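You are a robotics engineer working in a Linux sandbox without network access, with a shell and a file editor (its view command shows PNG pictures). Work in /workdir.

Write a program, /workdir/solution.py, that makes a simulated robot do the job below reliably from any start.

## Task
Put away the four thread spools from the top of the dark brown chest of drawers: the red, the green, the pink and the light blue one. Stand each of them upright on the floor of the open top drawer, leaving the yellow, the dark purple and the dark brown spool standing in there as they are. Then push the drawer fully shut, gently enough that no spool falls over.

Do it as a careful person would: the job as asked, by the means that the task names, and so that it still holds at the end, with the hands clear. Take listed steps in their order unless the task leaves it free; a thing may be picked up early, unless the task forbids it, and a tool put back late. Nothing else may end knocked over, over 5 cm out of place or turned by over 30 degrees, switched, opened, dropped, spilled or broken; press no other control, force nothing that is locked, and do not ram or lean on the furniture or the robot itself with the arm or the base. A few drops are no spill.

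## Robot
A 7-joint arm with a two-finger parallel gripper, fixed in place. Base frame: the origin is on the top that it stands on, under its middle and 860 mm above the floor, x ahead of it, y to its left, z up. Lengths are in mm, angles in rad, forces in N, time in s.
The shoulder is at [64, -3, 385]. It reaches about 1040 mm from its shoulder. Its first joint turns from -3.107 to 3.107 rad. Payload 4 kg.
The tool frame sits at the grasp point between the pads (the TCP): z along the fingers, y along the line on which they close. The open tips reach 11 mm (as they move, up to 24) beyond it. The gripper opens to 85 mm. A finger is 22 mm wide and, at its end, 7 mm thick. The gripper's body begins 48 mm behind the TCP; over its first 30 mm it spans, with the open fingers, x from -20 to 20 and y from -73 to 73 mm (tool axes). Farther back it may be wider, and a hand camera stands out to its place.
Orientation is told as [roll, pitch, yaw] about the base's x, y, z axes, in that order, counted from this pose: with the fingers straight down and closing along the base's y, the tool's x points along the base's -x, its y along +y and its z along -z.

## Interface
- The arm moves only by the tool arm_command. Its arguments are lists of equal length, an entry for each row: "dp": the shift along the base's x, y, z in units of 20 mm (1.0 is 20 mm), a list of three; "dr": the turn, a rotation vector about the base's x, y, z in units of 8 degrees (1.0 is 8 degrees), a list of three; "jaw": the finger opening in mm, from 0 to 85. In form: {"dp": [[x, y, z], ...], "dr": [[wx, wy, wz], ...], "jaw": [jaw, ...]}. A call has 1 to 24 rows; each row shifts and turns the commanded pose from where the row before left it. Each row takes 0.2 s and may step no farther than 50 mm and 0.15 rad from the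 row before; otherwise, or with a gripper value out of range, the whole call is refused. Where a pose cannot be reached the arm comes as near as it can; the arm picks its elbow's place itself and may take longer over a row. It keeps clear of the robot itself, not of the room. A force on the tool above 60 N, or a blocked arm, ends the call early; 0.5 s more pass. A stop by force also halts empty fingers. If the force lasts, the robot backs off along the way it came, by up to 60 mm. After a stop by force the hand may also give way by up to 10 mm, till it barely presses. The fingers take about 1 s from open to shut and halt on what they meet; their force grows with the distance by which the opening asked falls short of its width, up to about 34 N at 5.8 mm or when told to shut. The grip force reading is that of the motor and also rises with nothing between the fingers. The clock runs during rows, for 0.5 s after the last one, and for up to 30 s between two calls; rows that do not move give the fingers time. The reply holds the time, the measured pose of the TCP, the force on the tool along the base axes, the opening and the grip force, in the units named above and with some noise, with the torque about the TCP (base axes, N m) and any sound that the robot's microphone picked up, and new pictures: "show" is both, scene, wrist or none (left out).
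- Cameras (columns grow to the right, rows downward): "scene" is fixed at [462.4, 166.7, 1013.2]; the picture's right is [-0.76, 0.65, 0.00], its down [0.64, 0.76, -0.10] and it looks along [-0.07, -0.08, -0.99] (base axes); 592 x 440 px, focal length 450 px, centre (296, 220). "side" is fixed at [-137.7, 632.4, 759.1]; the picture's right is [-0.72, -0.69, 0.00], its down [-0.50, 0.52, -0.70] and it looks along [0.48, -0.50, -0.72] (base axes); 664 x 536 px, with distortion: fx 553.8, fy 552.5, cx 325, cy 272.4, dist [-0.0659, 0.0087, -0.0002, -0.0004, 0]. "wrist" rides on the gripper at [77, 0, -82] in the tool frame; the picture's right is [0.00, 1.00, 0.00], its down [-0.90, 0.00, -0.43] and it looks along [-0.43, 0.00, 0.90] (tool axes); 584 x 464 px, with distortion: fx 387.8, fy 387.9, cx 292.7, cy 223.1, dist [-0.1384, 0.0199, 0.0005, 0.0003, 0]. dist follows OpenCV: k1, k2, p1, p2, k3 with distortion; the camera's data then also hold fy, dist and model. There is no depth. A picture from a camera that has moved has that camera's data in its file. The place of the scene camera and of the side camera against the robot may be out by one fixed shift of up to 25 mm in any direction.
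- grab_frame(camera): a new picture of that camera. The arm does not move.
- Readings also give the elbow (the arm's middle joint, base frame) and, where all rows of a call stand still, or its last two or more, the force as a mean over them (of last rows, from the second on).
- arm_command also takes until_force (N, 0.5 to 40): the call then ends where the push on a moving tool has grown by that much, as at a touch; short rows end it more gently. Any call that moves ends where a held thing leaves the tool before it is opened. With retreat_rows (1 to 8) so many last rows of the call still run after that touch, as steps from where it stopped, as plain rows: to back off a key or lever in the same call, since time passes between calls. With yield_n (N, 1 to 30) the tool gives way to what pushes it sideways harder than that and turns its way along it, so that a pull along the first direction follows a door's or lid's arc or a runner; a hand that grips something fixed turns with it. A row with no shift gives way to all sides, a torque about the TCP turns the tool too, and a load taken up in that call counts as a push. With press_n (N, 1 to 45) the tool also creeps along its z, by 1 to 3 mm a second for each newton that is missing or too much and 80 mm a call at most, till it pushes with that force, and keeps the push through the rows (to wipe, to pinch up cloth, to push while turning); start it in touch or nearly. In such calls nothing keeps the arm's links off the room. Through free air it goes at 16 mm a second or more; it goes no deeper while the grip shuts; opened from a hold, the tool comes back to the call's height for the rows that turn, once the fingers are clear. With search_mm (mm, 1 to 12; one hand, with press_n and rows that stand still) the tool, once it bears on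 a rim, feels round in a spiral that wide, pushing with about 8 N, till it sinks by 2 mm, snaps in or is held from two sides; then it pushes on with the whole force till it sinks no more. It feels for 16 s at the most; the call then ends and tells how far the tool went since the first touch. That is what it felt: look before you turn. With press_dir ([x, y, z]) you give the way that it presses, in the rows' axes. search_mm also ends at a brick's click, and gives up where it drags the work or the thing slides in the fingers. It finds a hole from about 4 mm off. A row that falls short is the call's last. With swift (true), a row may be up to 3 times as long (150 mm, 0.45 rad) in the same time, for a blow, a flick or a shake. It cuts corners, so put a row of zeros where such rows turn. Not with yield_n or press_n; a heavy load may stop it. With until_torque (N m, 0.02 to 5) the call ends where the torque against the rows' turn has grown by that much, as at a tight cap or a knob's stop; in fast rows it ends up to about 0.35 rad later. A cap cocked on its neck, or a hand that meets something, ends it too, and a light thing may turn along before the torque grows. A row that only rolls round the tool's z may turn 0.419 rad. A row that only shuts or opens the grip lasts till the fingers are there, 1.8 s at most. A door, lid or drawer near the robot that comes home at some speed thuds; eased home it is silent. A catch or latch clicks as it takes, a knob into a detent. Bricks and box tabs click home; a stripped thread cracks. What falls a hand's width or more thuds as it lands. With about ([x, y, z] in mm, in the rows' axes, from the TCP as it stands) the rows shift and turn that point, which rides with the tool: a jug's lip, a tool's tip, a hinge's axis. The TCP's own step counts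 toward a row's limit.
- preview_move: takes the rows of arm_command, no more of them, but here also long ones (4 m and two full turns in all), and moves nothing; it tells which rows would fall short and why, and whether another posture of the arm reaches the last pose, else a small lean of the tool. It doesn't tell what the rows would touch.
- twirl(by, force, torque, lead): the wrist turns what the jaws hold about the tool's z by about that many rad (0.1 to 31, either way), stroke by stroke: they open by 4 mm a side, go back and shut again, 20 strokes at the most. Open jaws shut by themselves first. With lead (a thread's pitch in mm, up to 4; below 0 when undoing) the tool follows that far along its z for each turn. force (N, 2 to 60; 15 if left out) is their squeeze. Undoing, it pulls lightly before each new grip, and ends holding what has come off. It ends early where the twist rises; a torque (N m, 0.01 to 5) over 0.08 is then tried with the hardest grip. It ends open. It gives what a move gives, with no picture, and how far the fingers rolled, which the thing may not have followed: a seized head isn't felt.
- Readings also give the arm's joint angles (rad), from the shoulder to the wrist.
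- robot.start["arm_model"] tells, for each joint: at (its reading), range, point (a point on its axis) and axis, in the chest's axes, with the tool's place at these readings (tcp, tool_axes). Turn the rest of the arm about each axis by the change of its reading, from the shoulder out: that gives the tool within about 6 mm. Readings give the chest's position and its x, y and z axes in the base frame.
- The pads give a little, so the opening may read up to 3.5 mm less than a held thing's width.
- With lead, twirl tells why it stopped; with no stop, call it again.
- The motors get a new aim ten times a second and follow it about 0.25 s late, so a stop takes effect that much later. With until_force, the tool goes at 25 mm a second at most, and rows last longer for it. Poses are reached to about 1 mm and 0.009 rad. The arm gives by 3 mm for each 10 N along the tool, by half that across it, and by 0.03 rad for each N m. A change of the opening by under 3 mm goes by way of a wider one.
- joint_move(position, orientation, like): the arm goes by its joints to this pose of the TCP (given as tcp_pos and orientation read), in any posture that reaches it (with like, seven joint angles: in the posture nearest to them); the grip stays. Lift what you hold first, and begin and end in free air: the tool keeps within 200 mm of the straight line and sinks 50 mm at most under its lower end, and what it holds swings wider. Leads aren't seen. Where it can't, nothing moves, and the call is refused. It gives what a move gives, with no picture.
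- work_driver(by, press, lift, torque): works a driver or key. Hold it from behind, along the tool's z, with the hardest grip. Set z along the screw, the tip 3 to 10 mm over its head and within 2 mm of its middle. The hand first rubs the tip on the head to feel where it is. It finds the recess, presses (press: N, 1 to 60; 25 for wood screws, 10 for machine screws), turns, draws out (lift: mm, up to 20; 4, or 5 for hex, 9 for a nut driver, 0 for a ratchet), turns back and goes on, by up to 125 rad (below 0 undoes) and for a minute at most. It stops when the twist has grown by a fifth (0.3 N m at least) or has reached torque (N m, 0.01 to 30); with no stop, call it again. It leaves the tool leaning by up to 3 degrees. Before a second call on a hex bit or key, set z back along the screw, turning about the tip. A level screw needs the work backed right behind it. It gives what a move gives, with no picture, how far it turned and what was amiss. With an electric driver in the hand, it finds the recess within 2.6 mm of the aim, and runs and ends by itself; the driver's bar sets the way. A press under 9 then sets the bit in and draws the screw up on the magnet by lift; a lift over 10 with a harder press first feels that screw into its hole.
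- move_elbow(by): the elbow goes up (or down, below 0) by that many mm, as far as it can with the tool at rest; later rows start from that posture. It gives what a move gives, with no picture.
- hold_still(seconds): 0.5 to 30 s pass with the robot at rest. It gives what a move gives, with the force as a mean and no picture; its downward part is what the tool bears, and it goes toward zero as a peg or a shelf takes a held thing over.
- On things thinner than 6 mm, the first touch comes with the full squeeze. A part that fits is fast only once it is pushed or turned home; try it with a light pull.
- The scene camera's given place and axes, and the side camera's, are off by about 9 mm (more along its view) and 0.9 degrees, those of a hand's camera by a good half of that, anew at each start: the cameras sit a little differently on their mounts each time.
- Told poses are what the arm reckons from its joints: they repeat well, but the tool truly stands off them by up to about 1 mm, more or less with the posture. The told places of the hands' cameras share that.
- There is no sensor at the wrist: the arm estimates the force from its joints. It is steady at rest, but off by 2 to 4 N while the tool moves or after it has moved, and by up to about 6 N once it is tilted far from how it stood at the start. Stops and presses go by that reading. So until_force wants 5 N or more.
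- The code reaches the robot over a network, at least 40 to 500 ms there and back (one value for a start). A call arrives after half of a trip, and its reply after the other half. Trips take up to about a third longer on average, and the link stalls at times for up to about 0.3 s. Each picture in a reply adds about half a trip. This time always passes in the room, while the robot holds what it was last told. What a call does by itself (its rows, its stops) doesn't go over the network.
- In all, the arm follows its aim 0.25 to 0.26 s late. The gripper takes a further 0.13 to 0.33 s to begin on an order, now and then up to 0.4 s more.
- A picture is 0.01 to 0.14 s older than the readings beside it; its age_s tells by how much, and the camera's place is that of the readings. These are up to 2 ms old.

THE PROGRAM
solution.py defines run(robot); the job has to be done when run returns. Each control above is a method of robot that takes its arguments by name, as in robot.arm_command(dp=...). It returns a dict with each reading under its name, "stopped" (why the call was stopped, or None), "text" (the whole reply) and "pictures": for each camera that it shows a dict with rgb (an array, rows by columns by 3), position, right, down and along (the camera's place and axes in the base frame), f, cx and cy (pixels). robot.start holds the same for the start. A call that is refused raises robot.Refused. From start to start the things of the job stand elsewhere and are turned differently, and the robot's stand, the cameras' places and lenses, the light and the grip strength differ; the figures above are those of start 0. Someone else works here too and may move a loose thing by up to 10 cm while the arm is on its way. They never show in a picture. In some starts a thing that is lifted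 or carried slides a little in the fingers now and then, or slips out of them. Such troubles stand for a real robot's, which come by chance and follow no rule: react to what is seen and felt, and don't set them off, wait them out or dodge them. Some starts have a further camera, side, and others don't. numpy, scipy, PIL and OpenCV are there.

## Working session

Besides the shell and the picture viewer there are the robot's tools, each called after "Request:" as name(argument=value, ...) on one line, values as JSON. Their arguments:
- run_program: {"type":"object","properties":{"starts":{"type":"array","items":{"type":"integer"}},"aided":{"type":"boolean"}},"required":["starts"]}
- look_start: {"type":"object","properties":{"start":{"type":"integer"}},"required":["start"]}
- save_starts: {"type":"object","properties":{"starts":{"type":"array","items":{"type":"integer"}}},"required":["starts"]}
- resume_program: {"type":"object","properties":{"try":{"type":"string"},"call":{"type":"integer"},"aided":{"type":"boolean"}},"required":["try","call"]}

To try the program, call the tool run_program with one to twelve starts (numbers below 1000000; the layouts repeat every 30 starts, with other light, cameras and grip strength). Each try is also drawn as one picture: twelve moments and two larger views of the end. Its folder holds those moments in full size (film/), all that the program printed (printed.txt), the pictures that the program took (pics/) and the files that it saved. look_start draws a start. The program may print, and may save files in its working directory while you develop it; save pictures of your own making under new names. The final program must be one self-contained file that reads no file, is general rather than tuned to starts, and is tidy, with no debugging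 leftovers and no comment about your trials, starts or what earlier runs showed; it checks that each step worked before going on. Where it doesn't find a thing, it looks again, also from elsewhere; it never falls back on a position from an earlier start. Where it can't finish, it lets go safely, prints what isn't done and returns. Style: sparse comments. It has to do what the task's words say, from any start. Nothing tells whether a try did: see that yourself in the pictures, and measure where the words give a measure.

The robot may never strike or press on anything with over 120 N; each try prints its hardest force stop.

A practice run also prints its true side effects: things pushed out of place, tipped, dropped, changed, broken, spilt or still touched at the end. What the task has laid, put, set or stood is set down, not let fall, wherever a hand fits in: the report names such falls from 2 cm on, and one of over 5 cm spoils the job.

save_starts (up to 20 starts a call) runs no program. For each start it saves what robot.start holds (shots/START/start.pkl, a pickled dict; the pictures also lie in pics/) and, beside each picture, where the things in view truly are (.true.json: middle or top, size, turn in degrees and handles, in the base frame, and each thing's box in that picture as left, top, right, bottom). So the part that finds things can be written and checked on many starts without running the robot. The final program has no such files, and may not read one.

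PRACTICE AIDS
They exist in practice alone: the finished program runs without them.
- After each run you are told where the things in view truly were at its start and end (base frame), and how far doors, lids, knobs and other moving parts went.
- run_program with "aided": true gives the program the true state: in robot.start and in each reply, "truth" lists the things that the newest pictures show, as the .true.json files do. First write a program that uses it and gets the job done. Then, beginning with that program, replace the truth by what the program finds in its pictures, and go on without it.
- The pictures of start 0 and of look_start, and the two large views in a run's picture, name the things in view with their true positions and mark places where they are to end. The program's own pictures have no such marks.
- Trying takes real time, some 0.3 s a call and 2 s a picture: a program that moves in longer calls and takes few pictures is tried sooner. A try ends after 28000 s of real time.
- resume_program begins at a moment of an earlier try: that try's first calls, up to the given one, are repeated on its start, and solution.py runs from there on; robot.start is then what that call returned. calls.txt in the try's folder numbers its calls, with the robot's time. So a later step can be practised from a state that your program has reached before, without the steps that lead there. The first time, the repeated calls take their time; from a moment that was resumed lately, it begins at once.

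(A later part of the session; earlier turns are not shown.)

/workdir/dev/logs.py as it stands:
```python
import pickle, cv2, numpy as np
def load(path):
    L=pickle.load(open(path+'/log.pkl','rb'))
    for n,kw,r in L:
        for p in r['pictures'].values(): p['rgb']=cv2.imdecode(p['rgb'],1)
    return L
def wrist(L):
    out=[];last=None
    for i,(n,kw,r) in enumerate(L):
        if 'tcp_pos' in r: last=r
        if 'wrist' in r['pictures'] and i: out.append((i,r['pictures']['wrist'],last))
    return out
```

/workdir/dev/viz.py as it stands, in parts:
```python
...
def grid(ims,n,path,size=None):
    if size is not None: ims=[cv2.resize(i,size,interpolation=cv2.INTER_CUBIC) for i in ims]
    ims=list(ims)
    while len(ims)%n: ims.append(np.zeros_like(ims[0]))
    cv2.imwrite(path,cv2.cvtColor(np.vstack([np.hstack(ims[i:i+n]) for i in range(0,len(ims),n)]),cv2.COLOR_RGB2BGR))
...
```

Request:
run_program(starts=[1,2,4,8,10,11,17,20])

```text
start 1: the program ran to its end; ended at 204 s after 109 calls; force stops 0; side effects: none; picture: runs/008_start1/film.png
truly, at the start (base frame, mm): thread spool middle [390.0, -41.0, 23.0], turned 15.0 degrees; top chest drawer inside top [350.0, 193.0, -217.0], turned 180.0 degrees; thread spool middle [747.0, 37.0, 23.0], turned -147.0 degrees; thread spool middle [801.0, -98.0, 23.0], turned 129.0 degrees; thread spool middle [326.0, -128.0, 23.0], turned 97.0 degrees; top chest drawer middle [350.0, 256.0, -169.0], slid to 300.0 (shut 0.0, open 343.0); kettle lid middle [614.0, -121.0, 215.0], turned to -0.0 degrees (shut 0.0, open 82.0); kettle middle [586.0, -120.0, 114.0], turned 180.0 degrees; kettle base plug middle [420.0, -338.0, 140.0], turned 180.0 degrees; kettle switch middle [562.0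, -24.0, 38.0], turned to 0.0 degrees (shut 0.0, open 14.0); kettle base middle [618.0, -120.0, 12.0], turned 180.0 degrees; kettle base cord middle [478.0, -286.0, 23.0]; desk lamp plug middle [270.0, -338.0, 140.0], turned 180.0 degrees; desk lamp cord middle [198.0, -226.0, 38.0]
truly, at the end (base frame, mm): thread spool middle [345.0, -65.0, -195.0], turned 12.0 degrees; thread spool middle [436.0, -66.0, -195.0], turned -161.0 degrees; thread spool middle [656.0, -66.0, -195.0], turned 127.0 degrees; thread spool middle [269.0, -22.0, -195.0], turned 97.0 degrees; top chest drawer middle [350.0, -44.0, -169.0], slid to -0.0 (shut 0.0, open 343.0); kettle switch middle [562.0, -24.0, 38.0], turned to 0.0 degrees (shut 0.0, open 14.0); thread spool middle [180.0, -47.0, -195.0], turned 150.0 degrees; kettle middle [586.0, -120.0, 114.0], turned 180.0 degrees; thread spool middle [290.0, -137.0, -195.0], turned -12.0 degrees; kettle base middle [618.0, -120.0, 12.0], turned 180.0 degrees; thread spool middle [560.0, -67.0, -195.0], turned 5.0 degrees; desk lamp cord middle [198.0, -226.0, 38.0]; kettle lid middle [614.0, -121.0, 215.0], turned to -0.0 degrees (shut 0.0, open 82.0)
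truly, parts that move: top chest drawer slides from 0 (shut) to 343 (open) mm: 300 at the start, -0 to 300 on the way, -0 at the end; kettle lid turns from 0 (shut) to 82 (open) degrees: -0 at the start, -0 to -0 on the way, -0 at the end; kettle switch turns from 0 (shut) to 14 (open) degrees: 0 at the start, 0 to 0 on the way, 0 at the end; middle chest drawer slides from 0 (shut) to 343 (open) mm: 0 at the start, 0 to 0 on the way, 0 at the end
en', array([ 436.,  232., -194.]))]
red [389.8 -43.   22.5] grasp [389.75 -42.99  29.     0.26   0.  ] 28.77172088623047
travel [389.75 -42.99 104.     0.26   0.  ] 4
gone
None [440.8 -29.2  22.5] grasp [440.78 -29.22  29.     1.05   0.  ] 28.77172088623047
travel [440.78 -29.22 104.     1.05   0.  ] 2
  hover shift [ 0.5 -0.4  0. ]
  at grasp True False [0. 0. 0.] [-0.46  0.38  0.7   0.   -0.01]
  width 28.1 29.2
travel [ 343.33  233.68 -151.9     1.05   -0.  ] 4
  touch [ 0.2  0.1 -0.6 -0.   0. ] 28.1 [-1.3, 0.0, 1.1] True
  standing [('dark purple', array([ 290.,  161., -194.])), ('red', array([ 344.,  233., -194.])), ('green', array([ 435.,  232., -194.]))]
light blue [ 800.4 -100.3   22.5] grasp [ 800.37 -100.32   29.      5.76   -0.14] 28.219188690185547
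travel [791.34 -95.11 103.27   5.76  -0.14] 5
  hover shift [-0.2 -0.3  0. ]
  at grasp True True [0.1 0.  0. ] [ 0.2   0.28  0.9  -6.28  0.  ]
  width 26.0 27.4
travel [ 658.8   233.26 -151.6     5.76   -0.14] 5
  touch [-0.  -0.8 -1.9 -6.3 -0. ] 26.0 [-0.1, 0.5, 2.8] True
  standing [('light blue', array([ 656.,  232., -194.]))]
pink [ 325.7 -129.6   22.5] grasp [ 325.71 -129.62   29.      5.76    0.  ] 28.77172088623047
travel [ 325.71 -129.62  104.      5.76    0.  ] 5
  hover shift [-0.3 -0.1  0. ]
  at grasp True True [-0.2 -0.   0. ] [ 0.41 -0.36 -0.3  -6.28 -0.  ]
  width 27.6 29.4
travel [ 269.23  278.13 -153.      5.76   -0.  ] 5
  touch [-0.1 -0.1 -0.5 -6.3  0. ] 27.6 [0.0, 0.5, 2.2] True
  standing [('pink', array([ 268.,  276., -194.])), ('dark purple', array([ 289.,  161., -194.]))]
travel [328.72 454.31 -72.     1.57   0.5 ] 4
  push [-19.6 311.8 -71.6] [1.3, 17.0, -5.4] None []
  push [-19.5 268.1 -71.6] [1.8, 16.4, -5.3] None []
  push [-19.3 223.5 -71.2] [1.6, 17.0, -3.9] None []
  push [-19.5 178.5 -71.5] [-0.4, 15.8, -2.5] None []
  push [-19.2 134.3 -71.5] [-2.0, 18.6, -1.2] None []
  push [-19.2  88.8 -71.6] [-2.1, 17.3, 0.2] None []
  push [-19.   44.2 -71.7] [-1.3, 17.0, 4.2] None []
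  push [-18.9  11.4 -71.1] [-5.4, 29.5, 7.9] None ['heard: click']
   [call 104 arm_command stopped: stopped in row 11: the arm was blocked (hand on something outside); the commanded pose is now the measured one]
  push [-13.4   9.6 -79.4] [1.1, 0.1, -0.6] stopped in row 11: the arm was blocked (hand on something outside); the commanded pose is now the measured one ['stops so far: 1', 'stopped in row 11: the arm was blocked (hand on something outside); the commanded pose is now the measured one']

start 2: the program ran to its end; ended at 147 s after 89 calls; force stops 0; side effects: none; picture: runs/008_start2/film.png
truly, at the start (base frame, mm): thread spool middle [341.0, 434.0, 23.0], turned -121.0 degrees; top chest drawer inside top [111.0, 384.0, -217.0], turned -135.0 degrees; thread spool middle [319.0, 264.0, 23.0], turned 67.0 degrees; thread spool middle [416.0, 431.0, 23.0], turned -79.0 degrees; thread spool middle [315.0, 150.0, 23.0], turned 91.0 degrees; top chest drawer middle [66.0, 429.0, -169.0], slid to 300.0 (shut 0.0, open 343.0); kettle switch middle [414.0, 381.0, 38.0], turned to 0.0 degrees (shut 0.0, open 14.0); kettle lid middle [520.0, 349.0, 215.0], turned to -0.0 degrees (shut 0.0, open 82.0); kettle middle [500.0, 330.0, 114.0], turned -135.0 degrees; kettle base middle [522.0, 352.0, 12.0], turned -135.0 degrees
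truly, at the end (base frame, mm): thread spool middle [141.0, 473.0, -195.0], turned -135.0 degrees; top chest drawer inside top [111.0, 384.0, -217.0], turned -135.0 degrees; thread spool middle [311.0, 600.0, -195.0], turned 83.0 degrees; thread spool middle [79.0, 411.0, -195.0], turned -80.0 degrees; thread spool middle [-8.0, 388.0, -195.0], turned 84.0 degrees; top chest drawer middle [66.0, 429.0, -169.0], slid to 300.0 (shut 0.0, open 343.0); thread spool middle [-52.0, 306.0, -195.0], turned -165.0 degrees; thread spool middle [90.0, 320.0, -195.0], turned 33.0 degrees; thread spool middle [231.0, 561.0, -195.0], turned 50.0 degrees; kettle switch middle [414.0, 381.0, 38.0], turned to 0.0 degrees (shut 0.0, open 14.0)
truly, parts that move: top chest drawer slides from 0 (shut) to 343 (open) mm: 300 at the start, 300 to 300 on the way, 300 at the end; kettle switch turns from 0 (shut) to 14 (open) degrees: 0 at the start, 0 to 0 on the way, 0 at the end; kettle lid turns from 0 (shut) to 82 (open) degrees: -0 at the start, -0 to -0 on the way, -0 at the end; middle chest drawer slides from 0 (shut) to 343 (open) mm: 0 at the start, 0 to 0 on the way, 0 at the end; desk lamp switch slides from 0 (shut) to 2 (open) mm: -0 at the start, -0 to -0 on the way, -0 at the end
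 ('yellow', 122, array([ 232.,  561., -194.])), ('light blue', 364, array([418., 431.,  22.])), ('pink', 276, array([317., 150.,  22.]))] 302.0
red [342.7 433.6  22.5] grasp [342.66 433.62  29.     0.     0.  ] 28.12677001953125
travel [342.66 433.62 104.     0.     0.  ] 2
  hover shift [-0.3 -0.   0. ]
  at grasp True True [ 0.6 -0.   0. ] [ 0.59 -0.48  0.8   0.    0.  ]
  width 27.2 28.3
travel [ 141.22  473.19 -151.9     6.02    0.  ] 4
  touch [ 0.4 -0.3 -0.8 -6.3 -0. ] 26.8 [0.8, 2.1, 1.5] True
  standing [('red', array([ 142.,  473., -194.])), ('yellow', array([ 231.,  560., -194.]))]
light blue [417.5 430.9  22.5] grasp [417.48 430.85  29.     1.83   0.  ] 8.984107971191406
travel [417.48 430.85 104.     1.83   0.  ] 4
  hover shift [0.1 0.1 0. ]
  at grasp True False [0. 0. 0.] [ 0.84 -0.04  0.    0.01  0.  ]
  width 28.0 25.9
travel [  78.43  409.88 -153.1     1.83    0.  ] 4
  touch [-0.3 -0.9 -0.6  0.   0. ] 28.0 [0.8, -0.7, 2.0] True
  standing [('dark purple', array([  90.,  321., -194.])), ('light blue', array([  79.,  411., -194.])), ('red', array([ 140.,  473., -194.]))]
green [319.9 264.2  22.5] grasp [319.9  264.2   29.     1.05   0.  ] 28.77172088623047
travel [319.9  264.2  104.     1.05   0.  ] 4
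  hover shift [0.3 0.  0. ]
  at grasp True True [0.3 0.4 0. ] [ 0.07 -0.15  0.   -0.01 -0.  ]
  width 27.6 25.5
travel [ 311.04  600.25 -153.      1.31    0.  ] 4
  touch [-0.5  0.4 -0.4 -0.   0. ] 27.6 [-1.0, 0.2, 1.0] True
  standing [('green', array([ 311.,  600., -194.]))]
pink [316.7 150.2  22.5] grasp [316.74 150.24  29.     0.52   0.  ] 28.77172088623047
travel [316.74 150.24 104.     0.52   0.  ] 5
  hover shift [ 0.1 -0.   0. ]
  at grasp True True [0.4 0.2 0. ] [-0.03  0.19  0.1  -0.   -0.  ]
  width 26.8 22.7
travel [  -7.82  388.6  -153.      6.54    0.  ] 4
  touch [ 0.1  0.4 -1.  -6.3 -0. ] 26.0 [-0.6, 0.3, 0.8] True
  standing [('pink', array([  -8.,  388., -194.])), ('dark purple', array([  90.,  321., -194.])), ('light blue', array([  78.,  410., -194.]))]
travel [-89.87 556.3  -72.     2.36   0.5 ] None
Traceback (most recent call last):
  File "solution.py", line 951, in run
    try: _run(rec)
         ~~~~^^^^^
  File "solution.py", line 931, in run
    Job(robot).work()
    ~~~~~~~~~~~~~~~^^
  File "solution.py", line 920, in work
    self.shut_drawer()
    ~~~~~~~~~~~~~~~~^^
  File "solution.py", line 897, in shut_drawer
    raise Trouble("no way to the drawer's front")
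<run_path>.Trouble: no way to the drawer's front

start 4: the program ran to its end; ended at 191 s after 105 calls; force stops 0; side effects: none; picture: runs/008_start4/film.png
truly, at the start (base frame, mm): thread spool middle [552.0, 66.0, 23.0], turned -161.0 degrees; top chest drawer inside top [350.0, 193.0, -217.0], turned 180.0 degrees; thread spool middle [764.0, -110.0, 23.0], turned -177.0 degrees; thread spool middle [699.0, 48.0, 23.0], turned -116.0 degrees; thread spool middle [498.0, 35.0, 23.0], turned -122.0 degrees; top chest drawer middle [350.0, 256.0, -169.0], slid to 300.0 (shut 0.0, open 343.0); kettle switch middle [562.0, -24.0, 38.0], turned to 0.0 degrees (shut 0.0, open 14.0); kettle lid middle [614.0, -121.0, 215.0], turned to -0.0 degrees (shut 0.0, open 82.0); kettle middle [586.0, -120.0, 114.0], turned 180.0 degrees; kettle base middle [618.0, -120.0, 12.0], turned 180.0 degrees
truly, at the end (base frame, mm): thread spool middle [434.0, -65.0, -195.0], turned -161.0 degrees; thread spool middle [269.0, -21.0, -195.0], turned 168.0 degrees; thread spool middle [344.0, -65.0, -195.0], turned -113.0 degrees; thread spool middle [660.0, -66.0, -195.0], turned -172.0 degrees; top chest drawer middle [350.0, -44.0, -169.0], slid to -0.0 (shut 0.0, open 343.0); kettle switch middle [562.0, -24.0, 38.0], turned to 0.0 degrees (shut 0.0, open 14.0); thread spool middle [180.0, -47.0, -195.0], turned 150.0 degrees; kettle middle [586.0, -120.0, 114.0], turned 180.0 degrees; kettle base middle [618.0, -120.0, 12.0], turned 180.0 degrees; thread spool middle [290.0, -137.0, -195.0], turned -12.0 degrees; thread spool middle [560.0, -67.0, -195.0], turned 5.0 degrees; desk lamp cord middle [198.0, -226.0, 38.0]; kettle lid middle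 [614.0, -121.0, 215.0], turned to -0.0 degrees (shut 0.0, open 82.0)
truly, parts that move: top chest drawer slides from 0 (shut) to 343 (open) mm: 300 at the start, -0 to 300 on the way, -0 at the end; kettle switch turns from 0 (shut) to 14 (open) degrees: 0 at the start, 0 to 0 on the way, 0 at the end; kettle lid turns from 0 (shut) to 82 (open) degrees: -0 at the start, -0 to -0 on the way, -0 at the end; middle chest drawer slides from 0 (shut) to 343 (open) mm: 0 at the start, 0 to 0 on the way, 0 at the end
 ]
  at grasp True True [0.  0.1 0. ] [ 0.23  0.19 -0.1   0.    0.  ]
  width 27.9 23.2
travel [ 433.25  233.7  -152.8     1.05    0.14] 4
  touch [-0.2 -0.6 -0.6 -0.   0. ] 27.9 [-0.5, -0.7, 3.7] True
  standing [('red', array([ 434.,  233., -194.]))]
light blue [698.2  46.4  22.5] grasp [698.21  46.37  29.     0.     0.  ] 28.77172088623047
travel [698.21  46.37 104.     0.     0.  ] 4
  hover shift [ 0.4 -0.1  0. ]
  at grasp True True [-0.2 -0.4  0. ] [ 0.2  -0.21  0.1   0.   -0.  ]
  width 26.0 26.4
travel [ 343.49  234.06 -152.8     0.     -0.  ] 4
  touch [-0.4  0.6 -0.2  0.  -0. ] 26.0 [1.8, 1.5, 3.1] True
  standing [('light blue', array([ 344.,  233., -194.]))]
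pink [497.4  33.2  22.5] grasp [497.41  33.22  29.     6.02   0.  ] 28.77172088623047
travel [497.41  33.22 104.     6.02   0.  ] 4
  hover shift [ 0.2 -0.   0. ]
  at grasp True True [ 0.  -0.1  0. ] [-0.1   0.29  0.2  -6.28 -0.  ]
  width 26.0 26.5
travel [ 658.54  233.89 -152.3     5.24   -0.  ] 4
  touch [ 0.9  1.  -0.3 -6.3 -0. ] 26.0 [2.5, -1.1, 1.4] True
  standing [('pink', array([ 659.,  232., -194.]))]
green [ 763.2 -111.2   22.5] grasp [ 763.24 -111.23   29.      0.79    0.  ] 15.062240600585938
travel [ 763.24 -111.23  104.      0.79    0.  ] 4
  hover shift [ 0.4 -0.8  0. ]
  at grasp True False [0. 0. 0.] [ 0.41 -0.52  0.3  -0.   -0.  ]
  width 27.9 23.8
travel [ 268.44  278.04 -152.7     0.52    0.  ] 5
  touch [-0.6 -0.2 -0.1 -0.   0. ] 27.9 [0.6, -2.0, 3.5] True
  standing [('dark brown', array([ 180.,  251., -194.])), ('green', array([ 269.,  277., -194.])), ('dark purple', array([ 290.,  161., -194.])), ('light blue', array([ 343.,  233., -194.]))]
travel [328.1  454.55 -72.     1.57   0.5 ] 4
  push [-19.5 311.5 -71.5] [2.2, 14.9, -4.9] None []
  push [-19.5 268.4 -71. ] [1.1, 13.4, -2.9] None []
  push [-19.7 223.3 -71.1] [1.5, 15.8, -0.4] None []
  push [-19.4 179.1 -71.2] [1.8, 14.3, -1.1] None []
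  push [-19.3 134.1 -71. ] [0.3, 13.7, -1.5] None []
  push [-19.5  88.9 -71.2] [0.1, 16.9, 0.8] None []
  push [-19.4  43.3 -71. ] [-1.2, 15.4, 3.0] None []
  push [-18.8  11.  -70.8] [-5.9, 30.7, 7.0] None ['heard: click']
   [call 100 arm_command stopped: stopped in row 9: the held thing left the tool; the commanded pose is now the measured one]
  push [-11.7   9.6 -76.4] [2.2, 2.4, 1.4] stopped in row 9: the held thing left the tool; the commanded pose is now the measured one ['stopped in row 9: the held thing left the tool; the commanded pose is now the measured one']

start 8: the program ran to its end; ended at 192 s after 106 calls; force stops 0; side effects: none; picture: runs/008_start8/film.png
truly, at the start (base frame, mm): thread spool middle [750.0, -86.0, 23.0], turned 3.0 degrees; top chest drawer inside top [350.0, 193.0, -217.0], turned 180.0 degrees; thread spool middle [812.0, 87.0, 23.0], turned -93.0 degrees; thread spool middle [793.0, 1.0, 23.0], turned 30.0 degrees; thread spool middle [630.0, 3.0, 23.0], turned -119.0 degrees; top chest drawer middle [350.0, 256.0, -169.0], slid to 300.0 (shut 0.0, open 343.0)
truly, at the end (base frame, mm): thread spool middle [271.0, -20.0, -195.0], turned -59.0 degrees; thread spool middle [433.0, -67.0, -195.0], turned -92.0 degrees; thread spool middle [659.0, -69.0, -195.0], turned 58.0 degrees; thread spool middle [346.0, -65.0, -195.0], turned -166.0 degrees; top chest drawer middle [350.0, -44.0, -169.0], slid to -0.0 (shut 0.0, open 343.0); kettle switch middle [562.0, -24.0, 38.0], turned to 0.0 degrees (shut 0.0, open 14.0); thread spool middle [180.0, -47.0, -195.0], turned 150.0 degrees; kettle middle [586.0, -120.0, 114.0], turned 180.0 degrees; thread spool middle [290.0, -137.0, -195.0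], turned -12.0 degrees; kettle base middle [618.0, -120.0, 12.0], turned 180.0 degrees; thread spool middle [560.0, -67.0, -195.0], turned 5.0 degrees; desk lamp cord middle [198.0, -226.0, 38.0]; kettle lid middle [614.0, -121.0, 215.0], turned to -0.0 degrees (shut 0.0, open 82.0)
truly, parts that move: top chest drawer slides from 0 (shut) to 343 (open) mm: 300 at the start, -0 to 300 on the way, -0 at the end; kettle lid turns from 0 (shut) to 82 (open) degrees: -0 at the start, -0 to -0 on the way, -0 at the end; kettle switch turns from 0 (shut) to 14 (open) degrees: 0 at the start, 0 to 0 on the way, 0 at the end; middle chest drawer slides from 0 (shut) to 343 (open) mm: 0 at the start, 0 to 0 on the way, 0 at the end
l [803.98  79.62 103.27   0.52  -0.14] 2
  hover shift [0.9 0.5 0. ]
  at grasp True True [0.5 0.1 0. ] [-0.64  0.06  0.5   0.   -0.  ]
  width 27.3 44.3
travel [ 433.89  233.23 -152.5     0.52   -0.14] 4
  touch [-0.4 -0.2  0.2  0.  -0. ] 27.3 [0.1, 0.4, -0.2] True
  standing [('green', array([ 435.,  231., -194.]))]
pink [631.2   0.9  22.5] grasp [631.24   0.9   29.     1.31   0.28] 14.832138061523438
travel [636.59  20.87 101.09   1.31   0.28] 4
  hover shift [0.4 0.7 0. ]
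  at grasp True True [-0.  -0.1  0. ] [-0.46  0.07  0.2   0.01  0.  ]
  width 26.7 43.7
travel [ 345.15  233.86 -152.4     0.52    0.27] 4
  touch [-0.1  0.2 -0.  -0.   0. ] 26.7 [0.6, 0.4, 1.5] True
  standing [('pink', array([ 348.,  233., -194.]))]
light blue [794.1  -1.   22.5] grasp [794.05  -1.03  29.     0.    -0.14] 28.219188690185547
travel [783.62  -1.03 103.27   0.    -0.14] 4
  hover shift [0.6 0.1 0. ]
  at grasp True True [-0.1  0.1  0. ] [-0.37 -0.58 -0.5   0.   -0.  ]
  width 26.7 35.9
travel [ 660.28  232.56 -152.6     0.52   -0.13] 4
  touch [ 1.1  0.  -0.2  0.  -0. ] 26.7 [0.2, -0.6, -1.9] True
  standing [('light blue', array([ 661.,  230., -194.]))]
red [751.2 -88.1  22.5] grasp [751.23 -88.14  29.     1.05   0.14] 14.719558715820312
travel [756.45 -79.1  103.27   1.05   0.14] 5
  hover shift [0.6 1.1 0. ]
  at grasp True True [ 0.  -0.2  0. ] [-0.19 -0.09  0.1   0.    0.  ]
  width 27.3 37.5
travel [ 270.23  278.44 -152.4    -0.      0.14] 4
  touch [ 0.6  0.3  0.4 -0.   0. ] 27.3 [-1.2, -1.0, -0.1] True
  standing [('red', array([ 272.,  277., -194.]))]
travel [330.17 454.33 -72.     1.57   0.5 ] 4
  push [-21.  310.9 -72.4] [-0.3, 14.1, -6.2] None []
  push [-20.9 266.7 -72.1] [-3.6, 15.9, -3.9] None []
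  push [-20.9 223.2 -71.9] [-2.2, 13.9, -3.5] None []
  push [-21.1 178.2 -72. ] [-0.8, 15.6, -3.1] None []
  push [-21.  133.2 -72.1] [-2.0, 18.1, -3.2] None []
  push [-21.   88.1 -71.9] [-4.1, 15.4, 0.4] None []
  push [-20.9  42.4 -71.8] [-4.5, 15.2, 0.9] None []
  push [-20.3  10.4 -71.4] [-9.8, 30.3, 6.9] None ['heard: click']
   [call 101 arm_command stopped: stopped in row 11: the arm was blocked (hand on something outside); the commanded pose is now the measured one]
  push [-13.    8.4 -80.6] [-0.4, -0.4, -0.1] stopped in row 11: the arm was blocked (hand on something outside); the commanded pose is now the measured one ['stops so far: 1', 'stopped in row 11: the arm was blocked (hand on something outside); the commanded pose is now the measured one']

start 10: the program ran to its end; ended at 188 s after 104 calls; force stops 0; side effects: none; picture: runs/008_start10/film.png
truly, at the start (base frame, mm): thread spool middle [692.0, 6.0, 23.0], turned 135.0 degrees; top chest drawer inside top [350.0, 193.0, -217.0], turned 180.0 degrees; thread spool middle [573.0, 79.0, 23.0], turned 87.0 degrees; thread spool middle [711.0, 63.0, 23.0], turned 63.0 degrees; thread spool middle [242.0, -21.0, 23.0], turned -100.0 degrees; top chest drawer middle [350.0, 256.0, -169.0], slid to 300.0 (shut 0.0, open 343.0); kettle switch middle [562.0, -24.0, 38.0], turned to 0.0 degrees (shut 0.0, open 14.0); kettle middle [586.0, -120.0, 114.0], turned 180.0 degrees; thread spool middle [290.0, 163.0, -195.0], turned -12.0 degrees; thread spool middle [560.0, 233.0, -195.0], turned 5.0 degrees; kettle lid middle [614.0, -121.0, 215.0], turned to -0.0 degrees (shut 0.0, open 82.0); kettle base middle [618.0, -120.0, 12.0], turned 180.0 degrees; thread spool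 middle [180.0, 253.0, -195.0], turned 150.0 degrees
truly, at the end (base frame, mm): thread spool middle [658.0, -63.0, -195.0], turned 178.0 degrees; thread spool middle [433.0, -64.0, -195.0], turned 88.0 degrees; thread spool middle [343.0, -50.0, -195.0], turned 63.0 degrees; thread spool middle [494.0, 11.0, -195.0], turned -161.0 degrees; top chest drawer middle [350.0, -44.0, -169.0], slid to -0.0 (shut 0.0, open 343.0); kettle switch middle [562.0, -24.0, 38.0], turned to 0.0 degrees (shut 0.0, open 14.0); thread spool middle [180.0, -47.0, -195.0], turned 150.0 degrees; kettle middle [586.0, -120.0, 114.0], turned 180.0 degrees; thread spool middle [290.0, -137.0, -195.0], turned -12.0 degrees; kettle base middle [618.0, -120.0, 12.0], turned 180.0 degrees; desk lamp cord middle [198.0, -226.0, 38.0]; thread spool middle [560.0, -67.0, -195.0], turned 5.0 degrees; kettle lid middle [614.0, -121.0, 215.0], turned to -0.0 degrees (shut 0.0, open 82.0)
truly, parts that move: top chest drawer slides from 0 (shut) to 343 (open) mm: 300 at the start, -0 to 300 on the way, -0 at the end; kettle switch turns from 0 (shut) to 14 (open) degrees: 0 at the start, 0 to 0 on the way, 0 at the end; kettle lid turns from 0 (shut) to 82 (open) degrees: -0 at the start, -0 to -0 on the way, -0 at the end; middle chest drawer slides from 0 (shut) to 343 (open) mm: 0 at the start, 0 to 0 on the way, 0 at the end; desk lamp switch slides from 0 (shut) to 2 (open) mm: -0 at the start, -0 to -0 on the way, -0 at the end
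[ 0.2 -0.2  0. ]
  at grasp True True [-0.2  0.   0. ] [ 0.71  0.23  0.5  -0.    0.01]
  width 27.2 18.5
travel [ 433.97  236.37 -152.4     0.52    0.  ] 4
  touch [ 0.8  0.1 -0.6 -0.   0. ] 27.2 [-0.4, -0.6, -0.6] True
  standing [('green', array([ 432.,  237., -194.]))]
light blue [709.8  64.3  22.5] grasp [709.77  64.3   29.     1.05   0.  ] 32.16404724121094
travel [709.77  64.3  104.     1.05   0.  ] 4
  hover shift [ 0.2 -0.3  0. ]
  at grasp True True [-0.   0.3  0. ] [-0.21  0.36  0.5   0.    0.01]
  width 28.0 19.3
travel [ 343.16  251.09 -151.9     1.05   -0.  ] 4
  touch [ 0.4 -0.1 -0.2  0.   0. ] 28.0 [-1.5, 0.5, 0.2] True
  standing [('dark purple', array([ 290.,  165., -194.])), ('light blue', array([ 342.,  252., -194.])), ('green', array([ 432.,  238., -194.]))]
red [691.1   7.3  22.5] grasp [691.07   7.25  29.     0.26   0.  ] 23.843303680419922
travel [691.07   7.25 104.     0.26   0.  ] 4
  hover shift [-0.2 -0.1  0. ]
  at grasp True True [-0.  -0.1  0. ] [-0.4  -0.53 -1.   -0.    0.  ]
  width 26.8 18.2
travel [ 658.09  235.7  -153.2     1.05    0.  ] 4
  touch [ 0.4  0.  -0.5 -0.  -0. ] 26.8 [-1.2, 0.4, 0.3] True
  standing [('red', array([ 658.,  238., -194.]))]
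pink [241.3 -19.7  22.5] grasp [241.32 -19.7   29.     0.     0.28] 27.964080810546875
travel [261.99 -19.7  101.09   0.     0.28] 4
  hover shift [-0.8  0.2  0. ]
  at grasp True True [ 0.2 -0.   0. ] [-0.7   0.33  0.2  -0.01  0.  ]
  width 27.6 20.3
travel [ 493.22  311.81 -152.7     5.24    0.28] 4
  touch [ 0.3  0.6 -0.8 -6.3  0. ] 27.6 [-0.5, -0.9, 1.4] True
  standing [('green', array([ 433.,  238., -194.])), ('pink', array([ 493.,  312., -194.]))]
travel [328.32 457.22 -72.     1.57   0.5 ] 4
  push [-19.5 309.1 -71.4] [-1.0, 10.6, -3.3] None []
  push [-19.7 267.7 -71.1] [0.5, 15.7, -5.0] None []
  push [-19.5 222.5 -71.2] [-0.6, 14.6, -4.4] None []
  push [-19.8 179.  -71.1] [-0.9, 14.3, -3.5] None []
  push [-19.8 133.  -71.1] [-3.0, 13.9, -2.2] None []
  push [-19.7  87.8 -71.1] [-1.7, 14.3, -1.0] None []
  push [-19.3  42.3 -71.1] [-3.6, 14.3, 0.5] None []
  push [-19.2   8.6 -70.8] [-5.3, 27.3, 2.8] None ['heard: click']
  push [-15.8   7.5 -73.4] [-0.3, -0.3, -0.7] stopped in row 8: the force on the tool changed by as much as was asked; the commanded pose now lies on the row's line, as far along as the tool got ["stopped in row 8: the force on the tool changed by as much as was asked; the commanded pose now lies on the row's line, as far along as the tool got"]

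start 11: the program ran to its end; ended at 235 s after 115 calls; force stops 0; side effects: none; picture: runs/008_start11/film.png
truly, at the start (base frame, mm): thread spool middle [383.0, 54.0, 23.0], turned 93.0 degrees; top chest drawer inside top [350.0, 193.0, -217.0], turned 180.0 degrees; thread spool middle [466.0, 54.0, 23.0], turned 157.0 degrees; thread spool middle [779.0, -177.0, 23.0], turned -48.0 degrees; thread spool middle [530.0, 78.0, 23.0], turned 162.0 degrees; top chest drawer middle [350.0, 256.0, -169.0], slid to 300.0 (shut 0.0, open 343.0); kettle lid middle [614.0, -121.0, 215.0], turned to -0.0 degrees (shut 0.0, open 82.0); kettle switch middle [562.0, -24.0, 38.0], turned to 0.0 degrees (shut 0.0, open 14.0); kettle middle [586.0, -120.0, 114.0], turned 180.0 degrees; kettle base middle [618.0, -120.0, 12.0], turned 180.0 degrees; kettle base plug middle [420.0, -338.0, 140.0], turned 180.0 degrees; kettle base cord middle [478.0, -286.0, 23.0]
truly, at the end (base frame, mm): thread spool middle [436.0, -64.0, -195.0], turned 78.0 degrees; thread spool middle [345.0, -64.0, -195.0], turned 172.0 degrees; thread spool middle [272.0, -18.0, -195.0], turned -37.0 degrees; thread spool middle [660.0, -65.0, -195.0], turned 148.0 degrees; top chest drawer middle [350.0, -44.0, -169.0], slid to -0.0 (shut 0.0, open 343.0); kettle switch middle [562.0, -24.0, 38.0], turned to 0.0 degrees (shut 0.0, open 14.0); thread spool middle [180.0, -47.0, -195.0], turned 150.0 degrees; kettle middle [586.0, -120.0, 114.0], turned 180.0 degrees; thread spool middle [290.0, -137.0, -195.0], turned -12.0 degrees; kettle base middle [618.0, -120.0, 12.0], turned 180.0 degrees; thread spool middle [560.0, -67.0, -195.0], turned 5.0 degrees; desk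 lamp cord middle [198.0, -226.0, 38.0]; kettle lid middle [614.0, -121.0, 215.0], turned to -0.0 degrees (shut 0.0, open 82.0)
truly, parts that move: top chest drawer slides from 0 (shut) to 343 (open) mm: 300 at the start, -0 to 300 on the way, -0 at the end; kettle lid turns from 0 (shut) to 82 (open) degrees: -0 at the start, -0 to -0 on the way, -0 at the end; kettle switch turns from 0 (shut) to 14 (open) degrees: 0 at the start, 0 to 0 on the way, 0 at the end; middle chest drawer slides from 0 (shut) to 343 (open) mm: 0 at the start, 0 to 0 on the way, 0 at the end
  width 27.3 30.9
travel [ 437.01  235.9  -153.2    -0.     -0.  ] 4
  touch [ 0.9  0.4 -0.3 -0.   0. ] 27.3 [0.2, 1.2, 1.0] True
  standing [('red', array([ 438.,  237., -194.]))]
green [467.7  54.1  22.5] grasp [467.72  54.07  29.     0.26   0.  ] 28.932647705078125
travel [467.72  54.07 104.     0.26   0.  ] 4
  hover shift [-0.1  0.1  0. ]
  at grasp True True [-0.7 -0.4  0. ] [ 0.05  0.09 -0.5  -0.   -0.  ]
  width 27.6 32.7
travel [ 347.4   236.75 -153.2     0.52   -0.  ] 4
  touch [ 0.   0.3 -0.3  0.  -0. ] 27.6 [0.2, 1.6, 1.2] True
  standing [('green', array([ 347.,  236., -194.])), ('red', array([ 438.,  237., -194.]))]
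pink [584.5  43.8  22.5] grasp [584.45  43.79  29.     1.05   0.  ] 29.10687255859375
travel [584.45  43.79 104.     1.05   0.  ] 4
  hover shift [0.5 0.1 0. ]
  at grasp True True [-0.5 -0.5  0. ] [-0.77  0.04  0.    0.   -0.  ]
  width 27.9 35.8
travel [ 661.61  236.55 -153.      1.05   -0.  ] 4
  touch [ 1.  -0.4 -0.1 -0.   0. ] 27.9 [0.3, 1.2, -1.3] True
  standing [('pink', array([ 663.,  235., -194.]))]
light blue [ 781.3 -176.6   22.5] grasp [ 781.31 -176.55   29.      0.26   -0.14] 17.973896026611328
travel [ 771.22 -179.25  103.27    0.26   -0.14] 5
  hover shift [-0.6 -0.5  0. ]
  at grasp True True [-0.5 -0.3  0. ] [ 0.2  -0.01  0.4  -0.    0.  ]
  width 26.0 37.8
travel [ 272.35  281.57 -152.9     0.52   -0.14] 5
  touch [ 0.3  0.6 -0.7  0.  -0. ] 26.0 [0.4, 0.8, 0.7] True
  standing [('dark brown', array([ 183.,  254., -194.])), ('light blue', array([ 274.,  282., -194.])), ('green', array([ 347.,  237., -194.]))]
travel [332.08 458.1  -72.     1.57   0.5 ] 4
  push [-19.9 309.6 -71.7] [0.8, 11.9, -3.5] None []
  push [-20.1 268.8 -71.4] [0.8, 15.6, -4.2] None []
  push [-20.  223.2 -71.4] [1.3, 15.2, -3.5] None []
  push [-20.  179.2 -71.4] [-0.4, 14.5, -2.9] None []
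  push [-19.8 135.5 -71.2] [-0.5, 16.7, -1.7] None []
  push [-19.8  89.4 -71.3] [-2.1, 16.0, 0.3] None []
  push [-19.6  44.4 -71.5] [-2.2, 15.3, 1.5] None []
  push [-19.5   9.1 -71.1] [-4.4, 27.6, 3.4] None ['heard: click']
   [call 110 arm_command stopped: stopped in row 11: the arm was blocked (hand on something outside); the commanded pose is now the measured one]
  push [-18.2   6.9 -80.5] [-1.7, 2.5, 0.7] stopped in row 11: the arm was blocked (hand on something outside); the commanded pose is now the measured one ['stops so far: 1', 'stopped in row 11: the arm was blocked (hand on something outside); the commanded pose is now the measured one']

start 17: the program ran to its end; ended at 108 s after 65 calls; force stops 0; side effects: spool pink tipped; picture: runs/008_start17/film.png
truly, at the start (base frame, mm): thread spool middle [691.0, 53.0, 23.0], turned 156.0 degrees; top chest drawer inside top [350.0, 193.0, -217.0], turned 180.0 degrees; thread spool middle [689.0, 1.0, 23.0], turned 108.0 degrees; thread spool middle [792.0, -157.0, 23.0], turned -113.0 degrees; thread spool middle [402.0, -76.0, 23.0], turned 106.0 degrees; top chest drawer middle [350.0, 256.0, -169.0], slid to 300.0 (shut 0.0, open 343.0); kettle switch middle [562.0, -24.0, 38.0], turned to 0.0 degrees (shut 0.0, open 14.0)
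truly, at the end (base frame, mm): thread spool middle [433.0, 235.0, -195.0], turned 140.0 degrees; top chest drawer inside top [350.0, 193.0, -217.0], turned 180.0 degrees; thread spool middle [346.0, 252.0, -195.0], turned 97.0 degrees; thread spool middle [792.0, -157.0, 23.0], turned -113.0 degrees; thread spool middle [654.0, 342.0, -204.0], turned -139.0 degrees; top chest drawer middle [350.0, 256.0, -169.0], slid to 300.0 (shut 0.0, open 343.0); thread spool middle [560.0, 233.0, -195.0], turned 5.0 degrees; kettle switch middle [562.0, -24.0, 38.0], turned to 0.0 degrees (shut 0.0, open 14.0); kettle base middle [618.0, -120.0, 12.0], turned 180.0 degrees; kettle middle [586.0, -120.0, 114.0], turned 180.0 degrees; kettle lid middle [614.0, -121.0, 215.0], turned to -0.0 degrees (shut 0.0, open 82.0); thread spool middle [290.0, 163.0, -195.0], turned -12.0 degrees
truly, parts that move: top chest drawer slides from 0 (shut) to 343 (open) mm: 300 at the start, 300 to 300 on the way, 300 at the end; kettle switch turns from 0 (shut) to 14 (open) degrees: 0 at the start, 0 to 0 on the way, 0 at the end; kettle lid turns from 0 (shut) to 82 (open) degrees: -0 at the start, -0 to -0 on the way, -0 at the end; middle chest drawer slides from 0 (shut) to 343 (open) mm: 0 at the start, 0 to 0 on the way, 0 at the end
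 310.    0.   -0.3] 2
travel [585.  -90.  380.    0.1  -0.2] 2
travel [475. -60. 330.   0.   0.] 2
travel [555.   60.  330.    1.2  -0.1] 2
[('dark brown', 170, array([ 178.,  253., -194.])), ('dark purple', 112, array([ 288.,  163., -194.])), ('yellow', 132, array([ 558.,  233., -194.])), ('red', 268, array([690.,  53.,  22.])), ('green', 198, array([688.,   1.,  22.])), ('light blue', 373, array([ 791., -158.,   22.])), ('pink', 292, array([400., -76.,  22.])), ('dark brown', 304, array([  95., -239.,   22.]))] 301.0
red [689.9  52.8  22.5] grasp [689.89  52.76  29.     1.31   0.  ] 25.752296447753906
travel [689.89  52.76 104.     1.31   0.  ] 2
  hover shift [-0.2 -0.1  0. ]
  at grasp True False [0. 0. 0.] [ 0.4  -0.17 -0.2   0.   -0.  ]
  width 27.7 34.9
travel [ 434.12  235.92 -153.1     1.05   -0.  ] 4
  touch [ 1.2  0.2 -0.7 -0.   0. ] 27.7 [0.2, 0.3, -0.4] True
  standing [('red', array([ 432.,  236., -194.])), ('yellow', array([ 559.,  233., -194.]))]
green [687.6   0.3  22.5] grasp [687.58   0.26  29.     0.79   0.28] 27.865280151367188
travel [702.19  14.88 101.09   0.79   0.28] 4
  hover shift [-0.2  0.3  0. ]
  at grasp True True [-0.1 -0.2  0. ] [-0.29 -1.1   0.1  -0.    0.  ]
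  width 26.3 41.7
travel [ 343.56  250.73 -152.6     0.52    0.28] 4
  touch [ 0.4  0.9 -1.8 -0.  -0. ] 26.0 [2.2, 0.7, -0.5] True
  standing [('green', array([ 346.,  253., -194.]))]
pink [399.7 -76.3  22.5] grasp [399.66 -76.35  29.     1.83   0.  ] 27.70090103149414
travel [399.66 -76.35 104.     1.83   0.  ] 4
  hover shift [1.2 0.6 0. ]
  at grasp True True [-0.1 -0.5  0. ] [-0.31  0.12 -0.7   0.   -0.  ]
  width 28.0 38.4
travel [ 658.79  236.27 -153.4     2.09   -0.  ] 5
   [call 64 arm_command stopped: stopped in row 13: the held thing left the tool; the commanded pose is now the measured one]
  LOST time: 108.0
tcp_pos: [658.8, 237.8, 6.0]
orientation: [0.0, 0.004, -1.054]
wrist_force: [2.0, -0.6, -2.3]
moment: [0.06, 0.26, 0.1]
grip_width: 17.6
finger_force: 0.1
joint angles: [0.182, 1.321, -0.497, 0.981, 0.593, 0.963, 1.403]
elbow: [461.0, 67.0, 492.0]
joints allow a turn about the tool's z o
Traceback (most recent call last):
  File "solution.py", line 951, in run
    try: _run(rec)
         ~~~~^^^^^
  File "solution.py", line 931, in run
    Job(robot).work()
    ~~~~~~~~~~~~~~~^^
  File "solution.py", line 919, in work
    self.set_down()
    ~~~~~~~~~~~~~^^
  File "solution.py", line 882, in set_down
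    raise Trouble('lost')
<run_path>.Trouble: lost

start 20: the program ran to its end; ended at 79 s after 46 calls; force stops 0; side effects: none; picture: runs/008_start20/film.png
truly, at the start (base frame, mm): thread spool middle [407.0, 83.0, 23.0], turned 159.0 degrees; top chest drawer inside top [300.0, 193.0, -217.0], turned 180.0 degrees; thread spool middle [732.0, -170.0, 23.0], turned 145.0 degrees; thread spool middle [762.0, -64.0, 23.0], turned -32.0 degrees; thread spool middle [617.0, 6.0, 23.0], turned 155.0 degrees; top chest drawer middle [300.0, 256.0, -169.0], slid to 300.0 (shut 0.0, open 343.0); kettle lid middle [564.0, -121.0, 215.0], turned to -0.0 degrees (shut 0.0, open 82.0); kettle switch middle [512.0, -24.0, 38.0], turned to 0.0 degrees (shut 0.0, open 14.0); kettle middle [536.0, -120.0, 114.0], turned 180.0 degrees; kettle base middle [568.0, -120.0, 12.0], turned 180.0 degrees
truly, at the end (base frame, mm): thread spool middle [384.0, 239.0, -195.0], turned 175.0 degrees; top chest drawer inside top [300.0, 193.0, -217.0], turned 180.0 degrees; thread spool middle [732.0, -170.0, 23.0], turned 145.0 degrees; thread spool middle [762.0, -64.0, 23.0], turned -32.0 degrees; thread spool middle [291.0, 252.0, -195.0], turned 154.0 degrees; top chest drawer middle [300.0, 256.0, -169.0], slid to 300.0 (shut 0.0, open 343.0); thread spool middle [240.0, 163.0, -195.0], turned -12.0 degrees; thread spool middle [130.0, 253.0, -195.0], turned 150.0 degrees; thread spool middle [510.0, 233.0, -195.0], turned 5.0 degrees; kettle switch middle [512.0, -24.0, 38.0], turned to 0.0 degrees (shut 0.0, open 14.0)
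truly, parts that move: top chest drawer slides from 0 (shut) to 343 (open) mm: 300 at the start, 300 to 300 on the way, 300 at the end; kettle lid turns from 0 (shut) to 82 (open) degrees: -0 at the start, -0 to -0 on the way, -0 at the end; kettle switch turns from 0 (shut) to 14 (open) degrees: 0 at the start, 0 to 0 on the way, 0 at the end
travel [362.73 290.6  290.     0.27  -0.1 ] 2
travel [592.39 274.59 290.    -0.53  -0.2 ] 2
travel [684.24 -37.92 310.    -0.03  -0.3 ] 2
travel [543.77 -54.25 380.     0.07  -0.2 ] 2
travel [434.59 -21.38 330.    -0.03   0.  ] 2
travel [517.7   96.48 330.     1.17  -0.1 ] 2
[('red', 419, array([406.,  85.,  22.])), ('dark brown', 156, array([ 131.,  256., -194.])), ('dark purple', 104, array([ 240.,  166., -194.])), ('yellow', 100, array([ 510.,  235., -194.])), ('pink', 426, array([615.,   8.,  22.])), ('green', 141, array([ 730., -168.,   22.])), ('light blue', 361, array([760., -62.,  22.]))] 301.0
red [406.4  85.4  22.5] grasp [406.37  85.37  29.     0.26   0.  ] 34.77172088623047
travel [406.37  85.37 104.     0.26   0.  ] 2
  hover shift [-0.7 -0.8  0. ]
  at grasp True True [0.  0.1 0. ] [-0.24  0.88 -0.7  -0.   -0.01]
  width 27.5 19.5
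travel [ 383.18  237.9  -153.5     0.52    0.  ] 4
  touch [-0.2  0.4 -0.5 -0.   0. ] 27.5 [-0.9, -1.3, -0.1] True
  standing [('red', array([ 383.,  240., -194.]))]
pink [615.5   8.1  22.5] grasp [615.48   8.06  29.     1.05   0.28] 27.964080810546875
travel [625.81  25.96 101.09   1.05   0.28] 4
  hover shift [ 0.3 -1.3  0. ]
  at grasp True True [ 0.  -0.1  0. ] [-0.44  0.28  0.5  -0.   -0.01]
  width 27.5 21.3
travel [ 293.75  253.09 -152.1     0.52    0.29] 4
   [call 45 arm_command stopped: stopped in row 16: the held thing left the tool; the commanded pose is now the measured one]
  LOST time: 78.4
tcp_pos: [293.0, 251.8, -137.4]
orientation: [-0.002, -0.286, -2.618]
wrist_force: [-2.3, 1.6, -0.2]
moment: [-0.32, -0.26, 0.14]
grip_width: 17.7
finger_force: 0.0
joint angles: [0.717, 1.361, -0.058, 1.731, -0.017, 0.328, -0.195]
elbow: [373.0, 266.9, 473.0]
joints allow a turn about th
Traceback (most recent call last):
  File "solution.py", line 951, in run
    try: _run(rec)
         ~~~~^^^^^
  File "solution.py", line 931, in run
    Job(robot).work()
    ~~~~~~~~~~~~~~~^^
  File "solution.py", line 919, in work
    self.set_down()
    ~~~~~~~~~~~~~^^
  File "solution.py", line 882, in set_down
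    raise Trouble('lost')
<run_path>.Trouble: lost
```

```bash
cd /workdir && cat > /tmp/a.py <<'E'
import sys; sys.path.insert(0,'dev')
import logs,viz,numpy as np
ims=[]
for run in ('008_start17','008_start20'):
    L=logs.load('runs/'+run)
    for i,(n,kw,r) in list(enumerate(L))[-9:]:
        if 'tcp_pos' in r: print(i,n,len(kw['dp']),r['time'],r['tcp_pos'],r['grip_width'],r['finger_force'],r['stopped'])
    print(L[-2][2]['text'])
    print(np.array(L[-2][1]['dp']).round(2)*20)
    ims+=[p['rgb'] for i,p,r in logs.wrist(L)[-3:]]
viz.grid(ims,3,'/tmp/g.png')
E
python3 /tmp/a.py
```

```text
57 arm_command 7 96.0 [400.5, -75.6, 28.3] 49.6 0.0 None
59 arm_command 1 97.6 [400.9, -75.8, 28.6] 28.0 38.4 None
61 arm_command 9 100.1 [400.6, -76.5, 104.3] 28.0 38.2 None
63 arm_command 20 104.8 [511.4, 227.2, 90.5] 28.0 38.3 None
64 arm_command 20 108.0 [658.8, 237.8, 6.0] 17.6 0.1 stopped in row 13: the held thing left the tool; the commanded pose is now the measured one
time: 108.0
tcp_pos: [658.8, 237.8, 6.0]
orientation: [0.0, 0.004, -1.054]
wrist_force: [2.0, -0.6, -2.3]
moment: [0.06, 0.26, 0.1]
grip_width: 17.6
finger_force: 0.1
joint angles: [0.182, 1.321, -0.497, 0.981, 0.593, 0.963, 1.403]
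elbow: [461.0, 67.0, 492.0]
joints allow a turn about the tool's z of: [5.236, -1.745]
chest position: [-0.2, -0.1, 384.8]
chest axes: [[1.0, 0.0, -0.0001], [0.0, 1.0, 0.0], [0.0001, 0.0, 1.0]]
heard: thud
stopped in row 13: the held thing left the tool; the commanded pose is now the measured one
[[ 21.    1.6  -4.4]
 [ 21.    1.6  -4.4]
 [ 21.    1.6  -4.4]
 [ 21.    1.6  -4.4]
 [ 21.    1.6  -4.4]
 [ 21.    1.6  -4.4]
 [ 14.    1.   -3. ]
 [  7.    0.6  -1.4]
 [  0.    0.   -7.2]
 [  0.    0.  -14.2]
 [  0.    0.  -21.4]
 [  0.    0.  -21.4]
 [  0.    0.  -21.4]
 [  0.    0.  -21.4]
 [  0.    0.  -21.4]
 [  0.    0.  -21.4]
 [  0.    0.  -21.4]
 [  0.    0.  -21.4]
 [  0.    0.  -14.2]
 [  0.    0.   -7.2]]
38 arm_command 7 66.0 [615.3, 7.0, 29.5] 49.6 0.2 None
40 arm_command 1 67.8 [615.5, 7.2, 29.9] 27.5 21.3 None
42 arm_command 9 70.3 [626.9, 24.8, 101.5] 27.5 20.9 None
44 arm_command 17 74.6 [345.9, 216.9, 65.3] 27.5 21.5 None
45 arm_command 16 78.4 [293.0, 251.8, -137.4] 17.7 0.0 stopped in row 16: the held thing left the tool; the commanded pose is now the measured one
time: 78.4
tcp_pos: [293.0, 251.8, -137.4]
orientation: [-0.002, -0.286, -2.618]
wrist_force: [-2.3, 1.6, -0.2]
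moment: [-0.32, -0.26, 0.14]
grip_width: 17.7
finger_force: 0.0
joint angles: [0.717, 1.361, -0.058, 1.731, -0.017, 0.328, -0.195]
elbow: [373.0, 266.9, 473.0]
joints allow a turn about the tool's z of: [3.84, -4.189]
chest position: [-0.0, -0.3, 384.8]
chest axes: [[1.0, 0.0, 0.0], [0.0, 1.0, 0.0], [0.0, 0.0, 1.0]]
heard: thud
stopped in row 16: the held thing left the tool; the commanded pose is now the measured one
[[-17.6  12.   -2.2]
 [-17.6  12.   -2.2]
 [-11.6   8.   -1.4]
 [ -5.8   4.   -0.8]
 [  0.    0.   -7. ]
 [  0.    0.  -14.2]
 [  0.    0.  -21.2]
 [  0.    0.  -21.2]
 [  0.    0.  -21.2]
 [  0.    0.  -21.2]
 [  0.    0.  -21.2]
 [  0.    0.  -21.2]
 [  0.    0.  -21.2]
 [  0.    0.  -21.2]
 [  0.    0.  -14.2]
 [  0.    0.   -7. ]]
```

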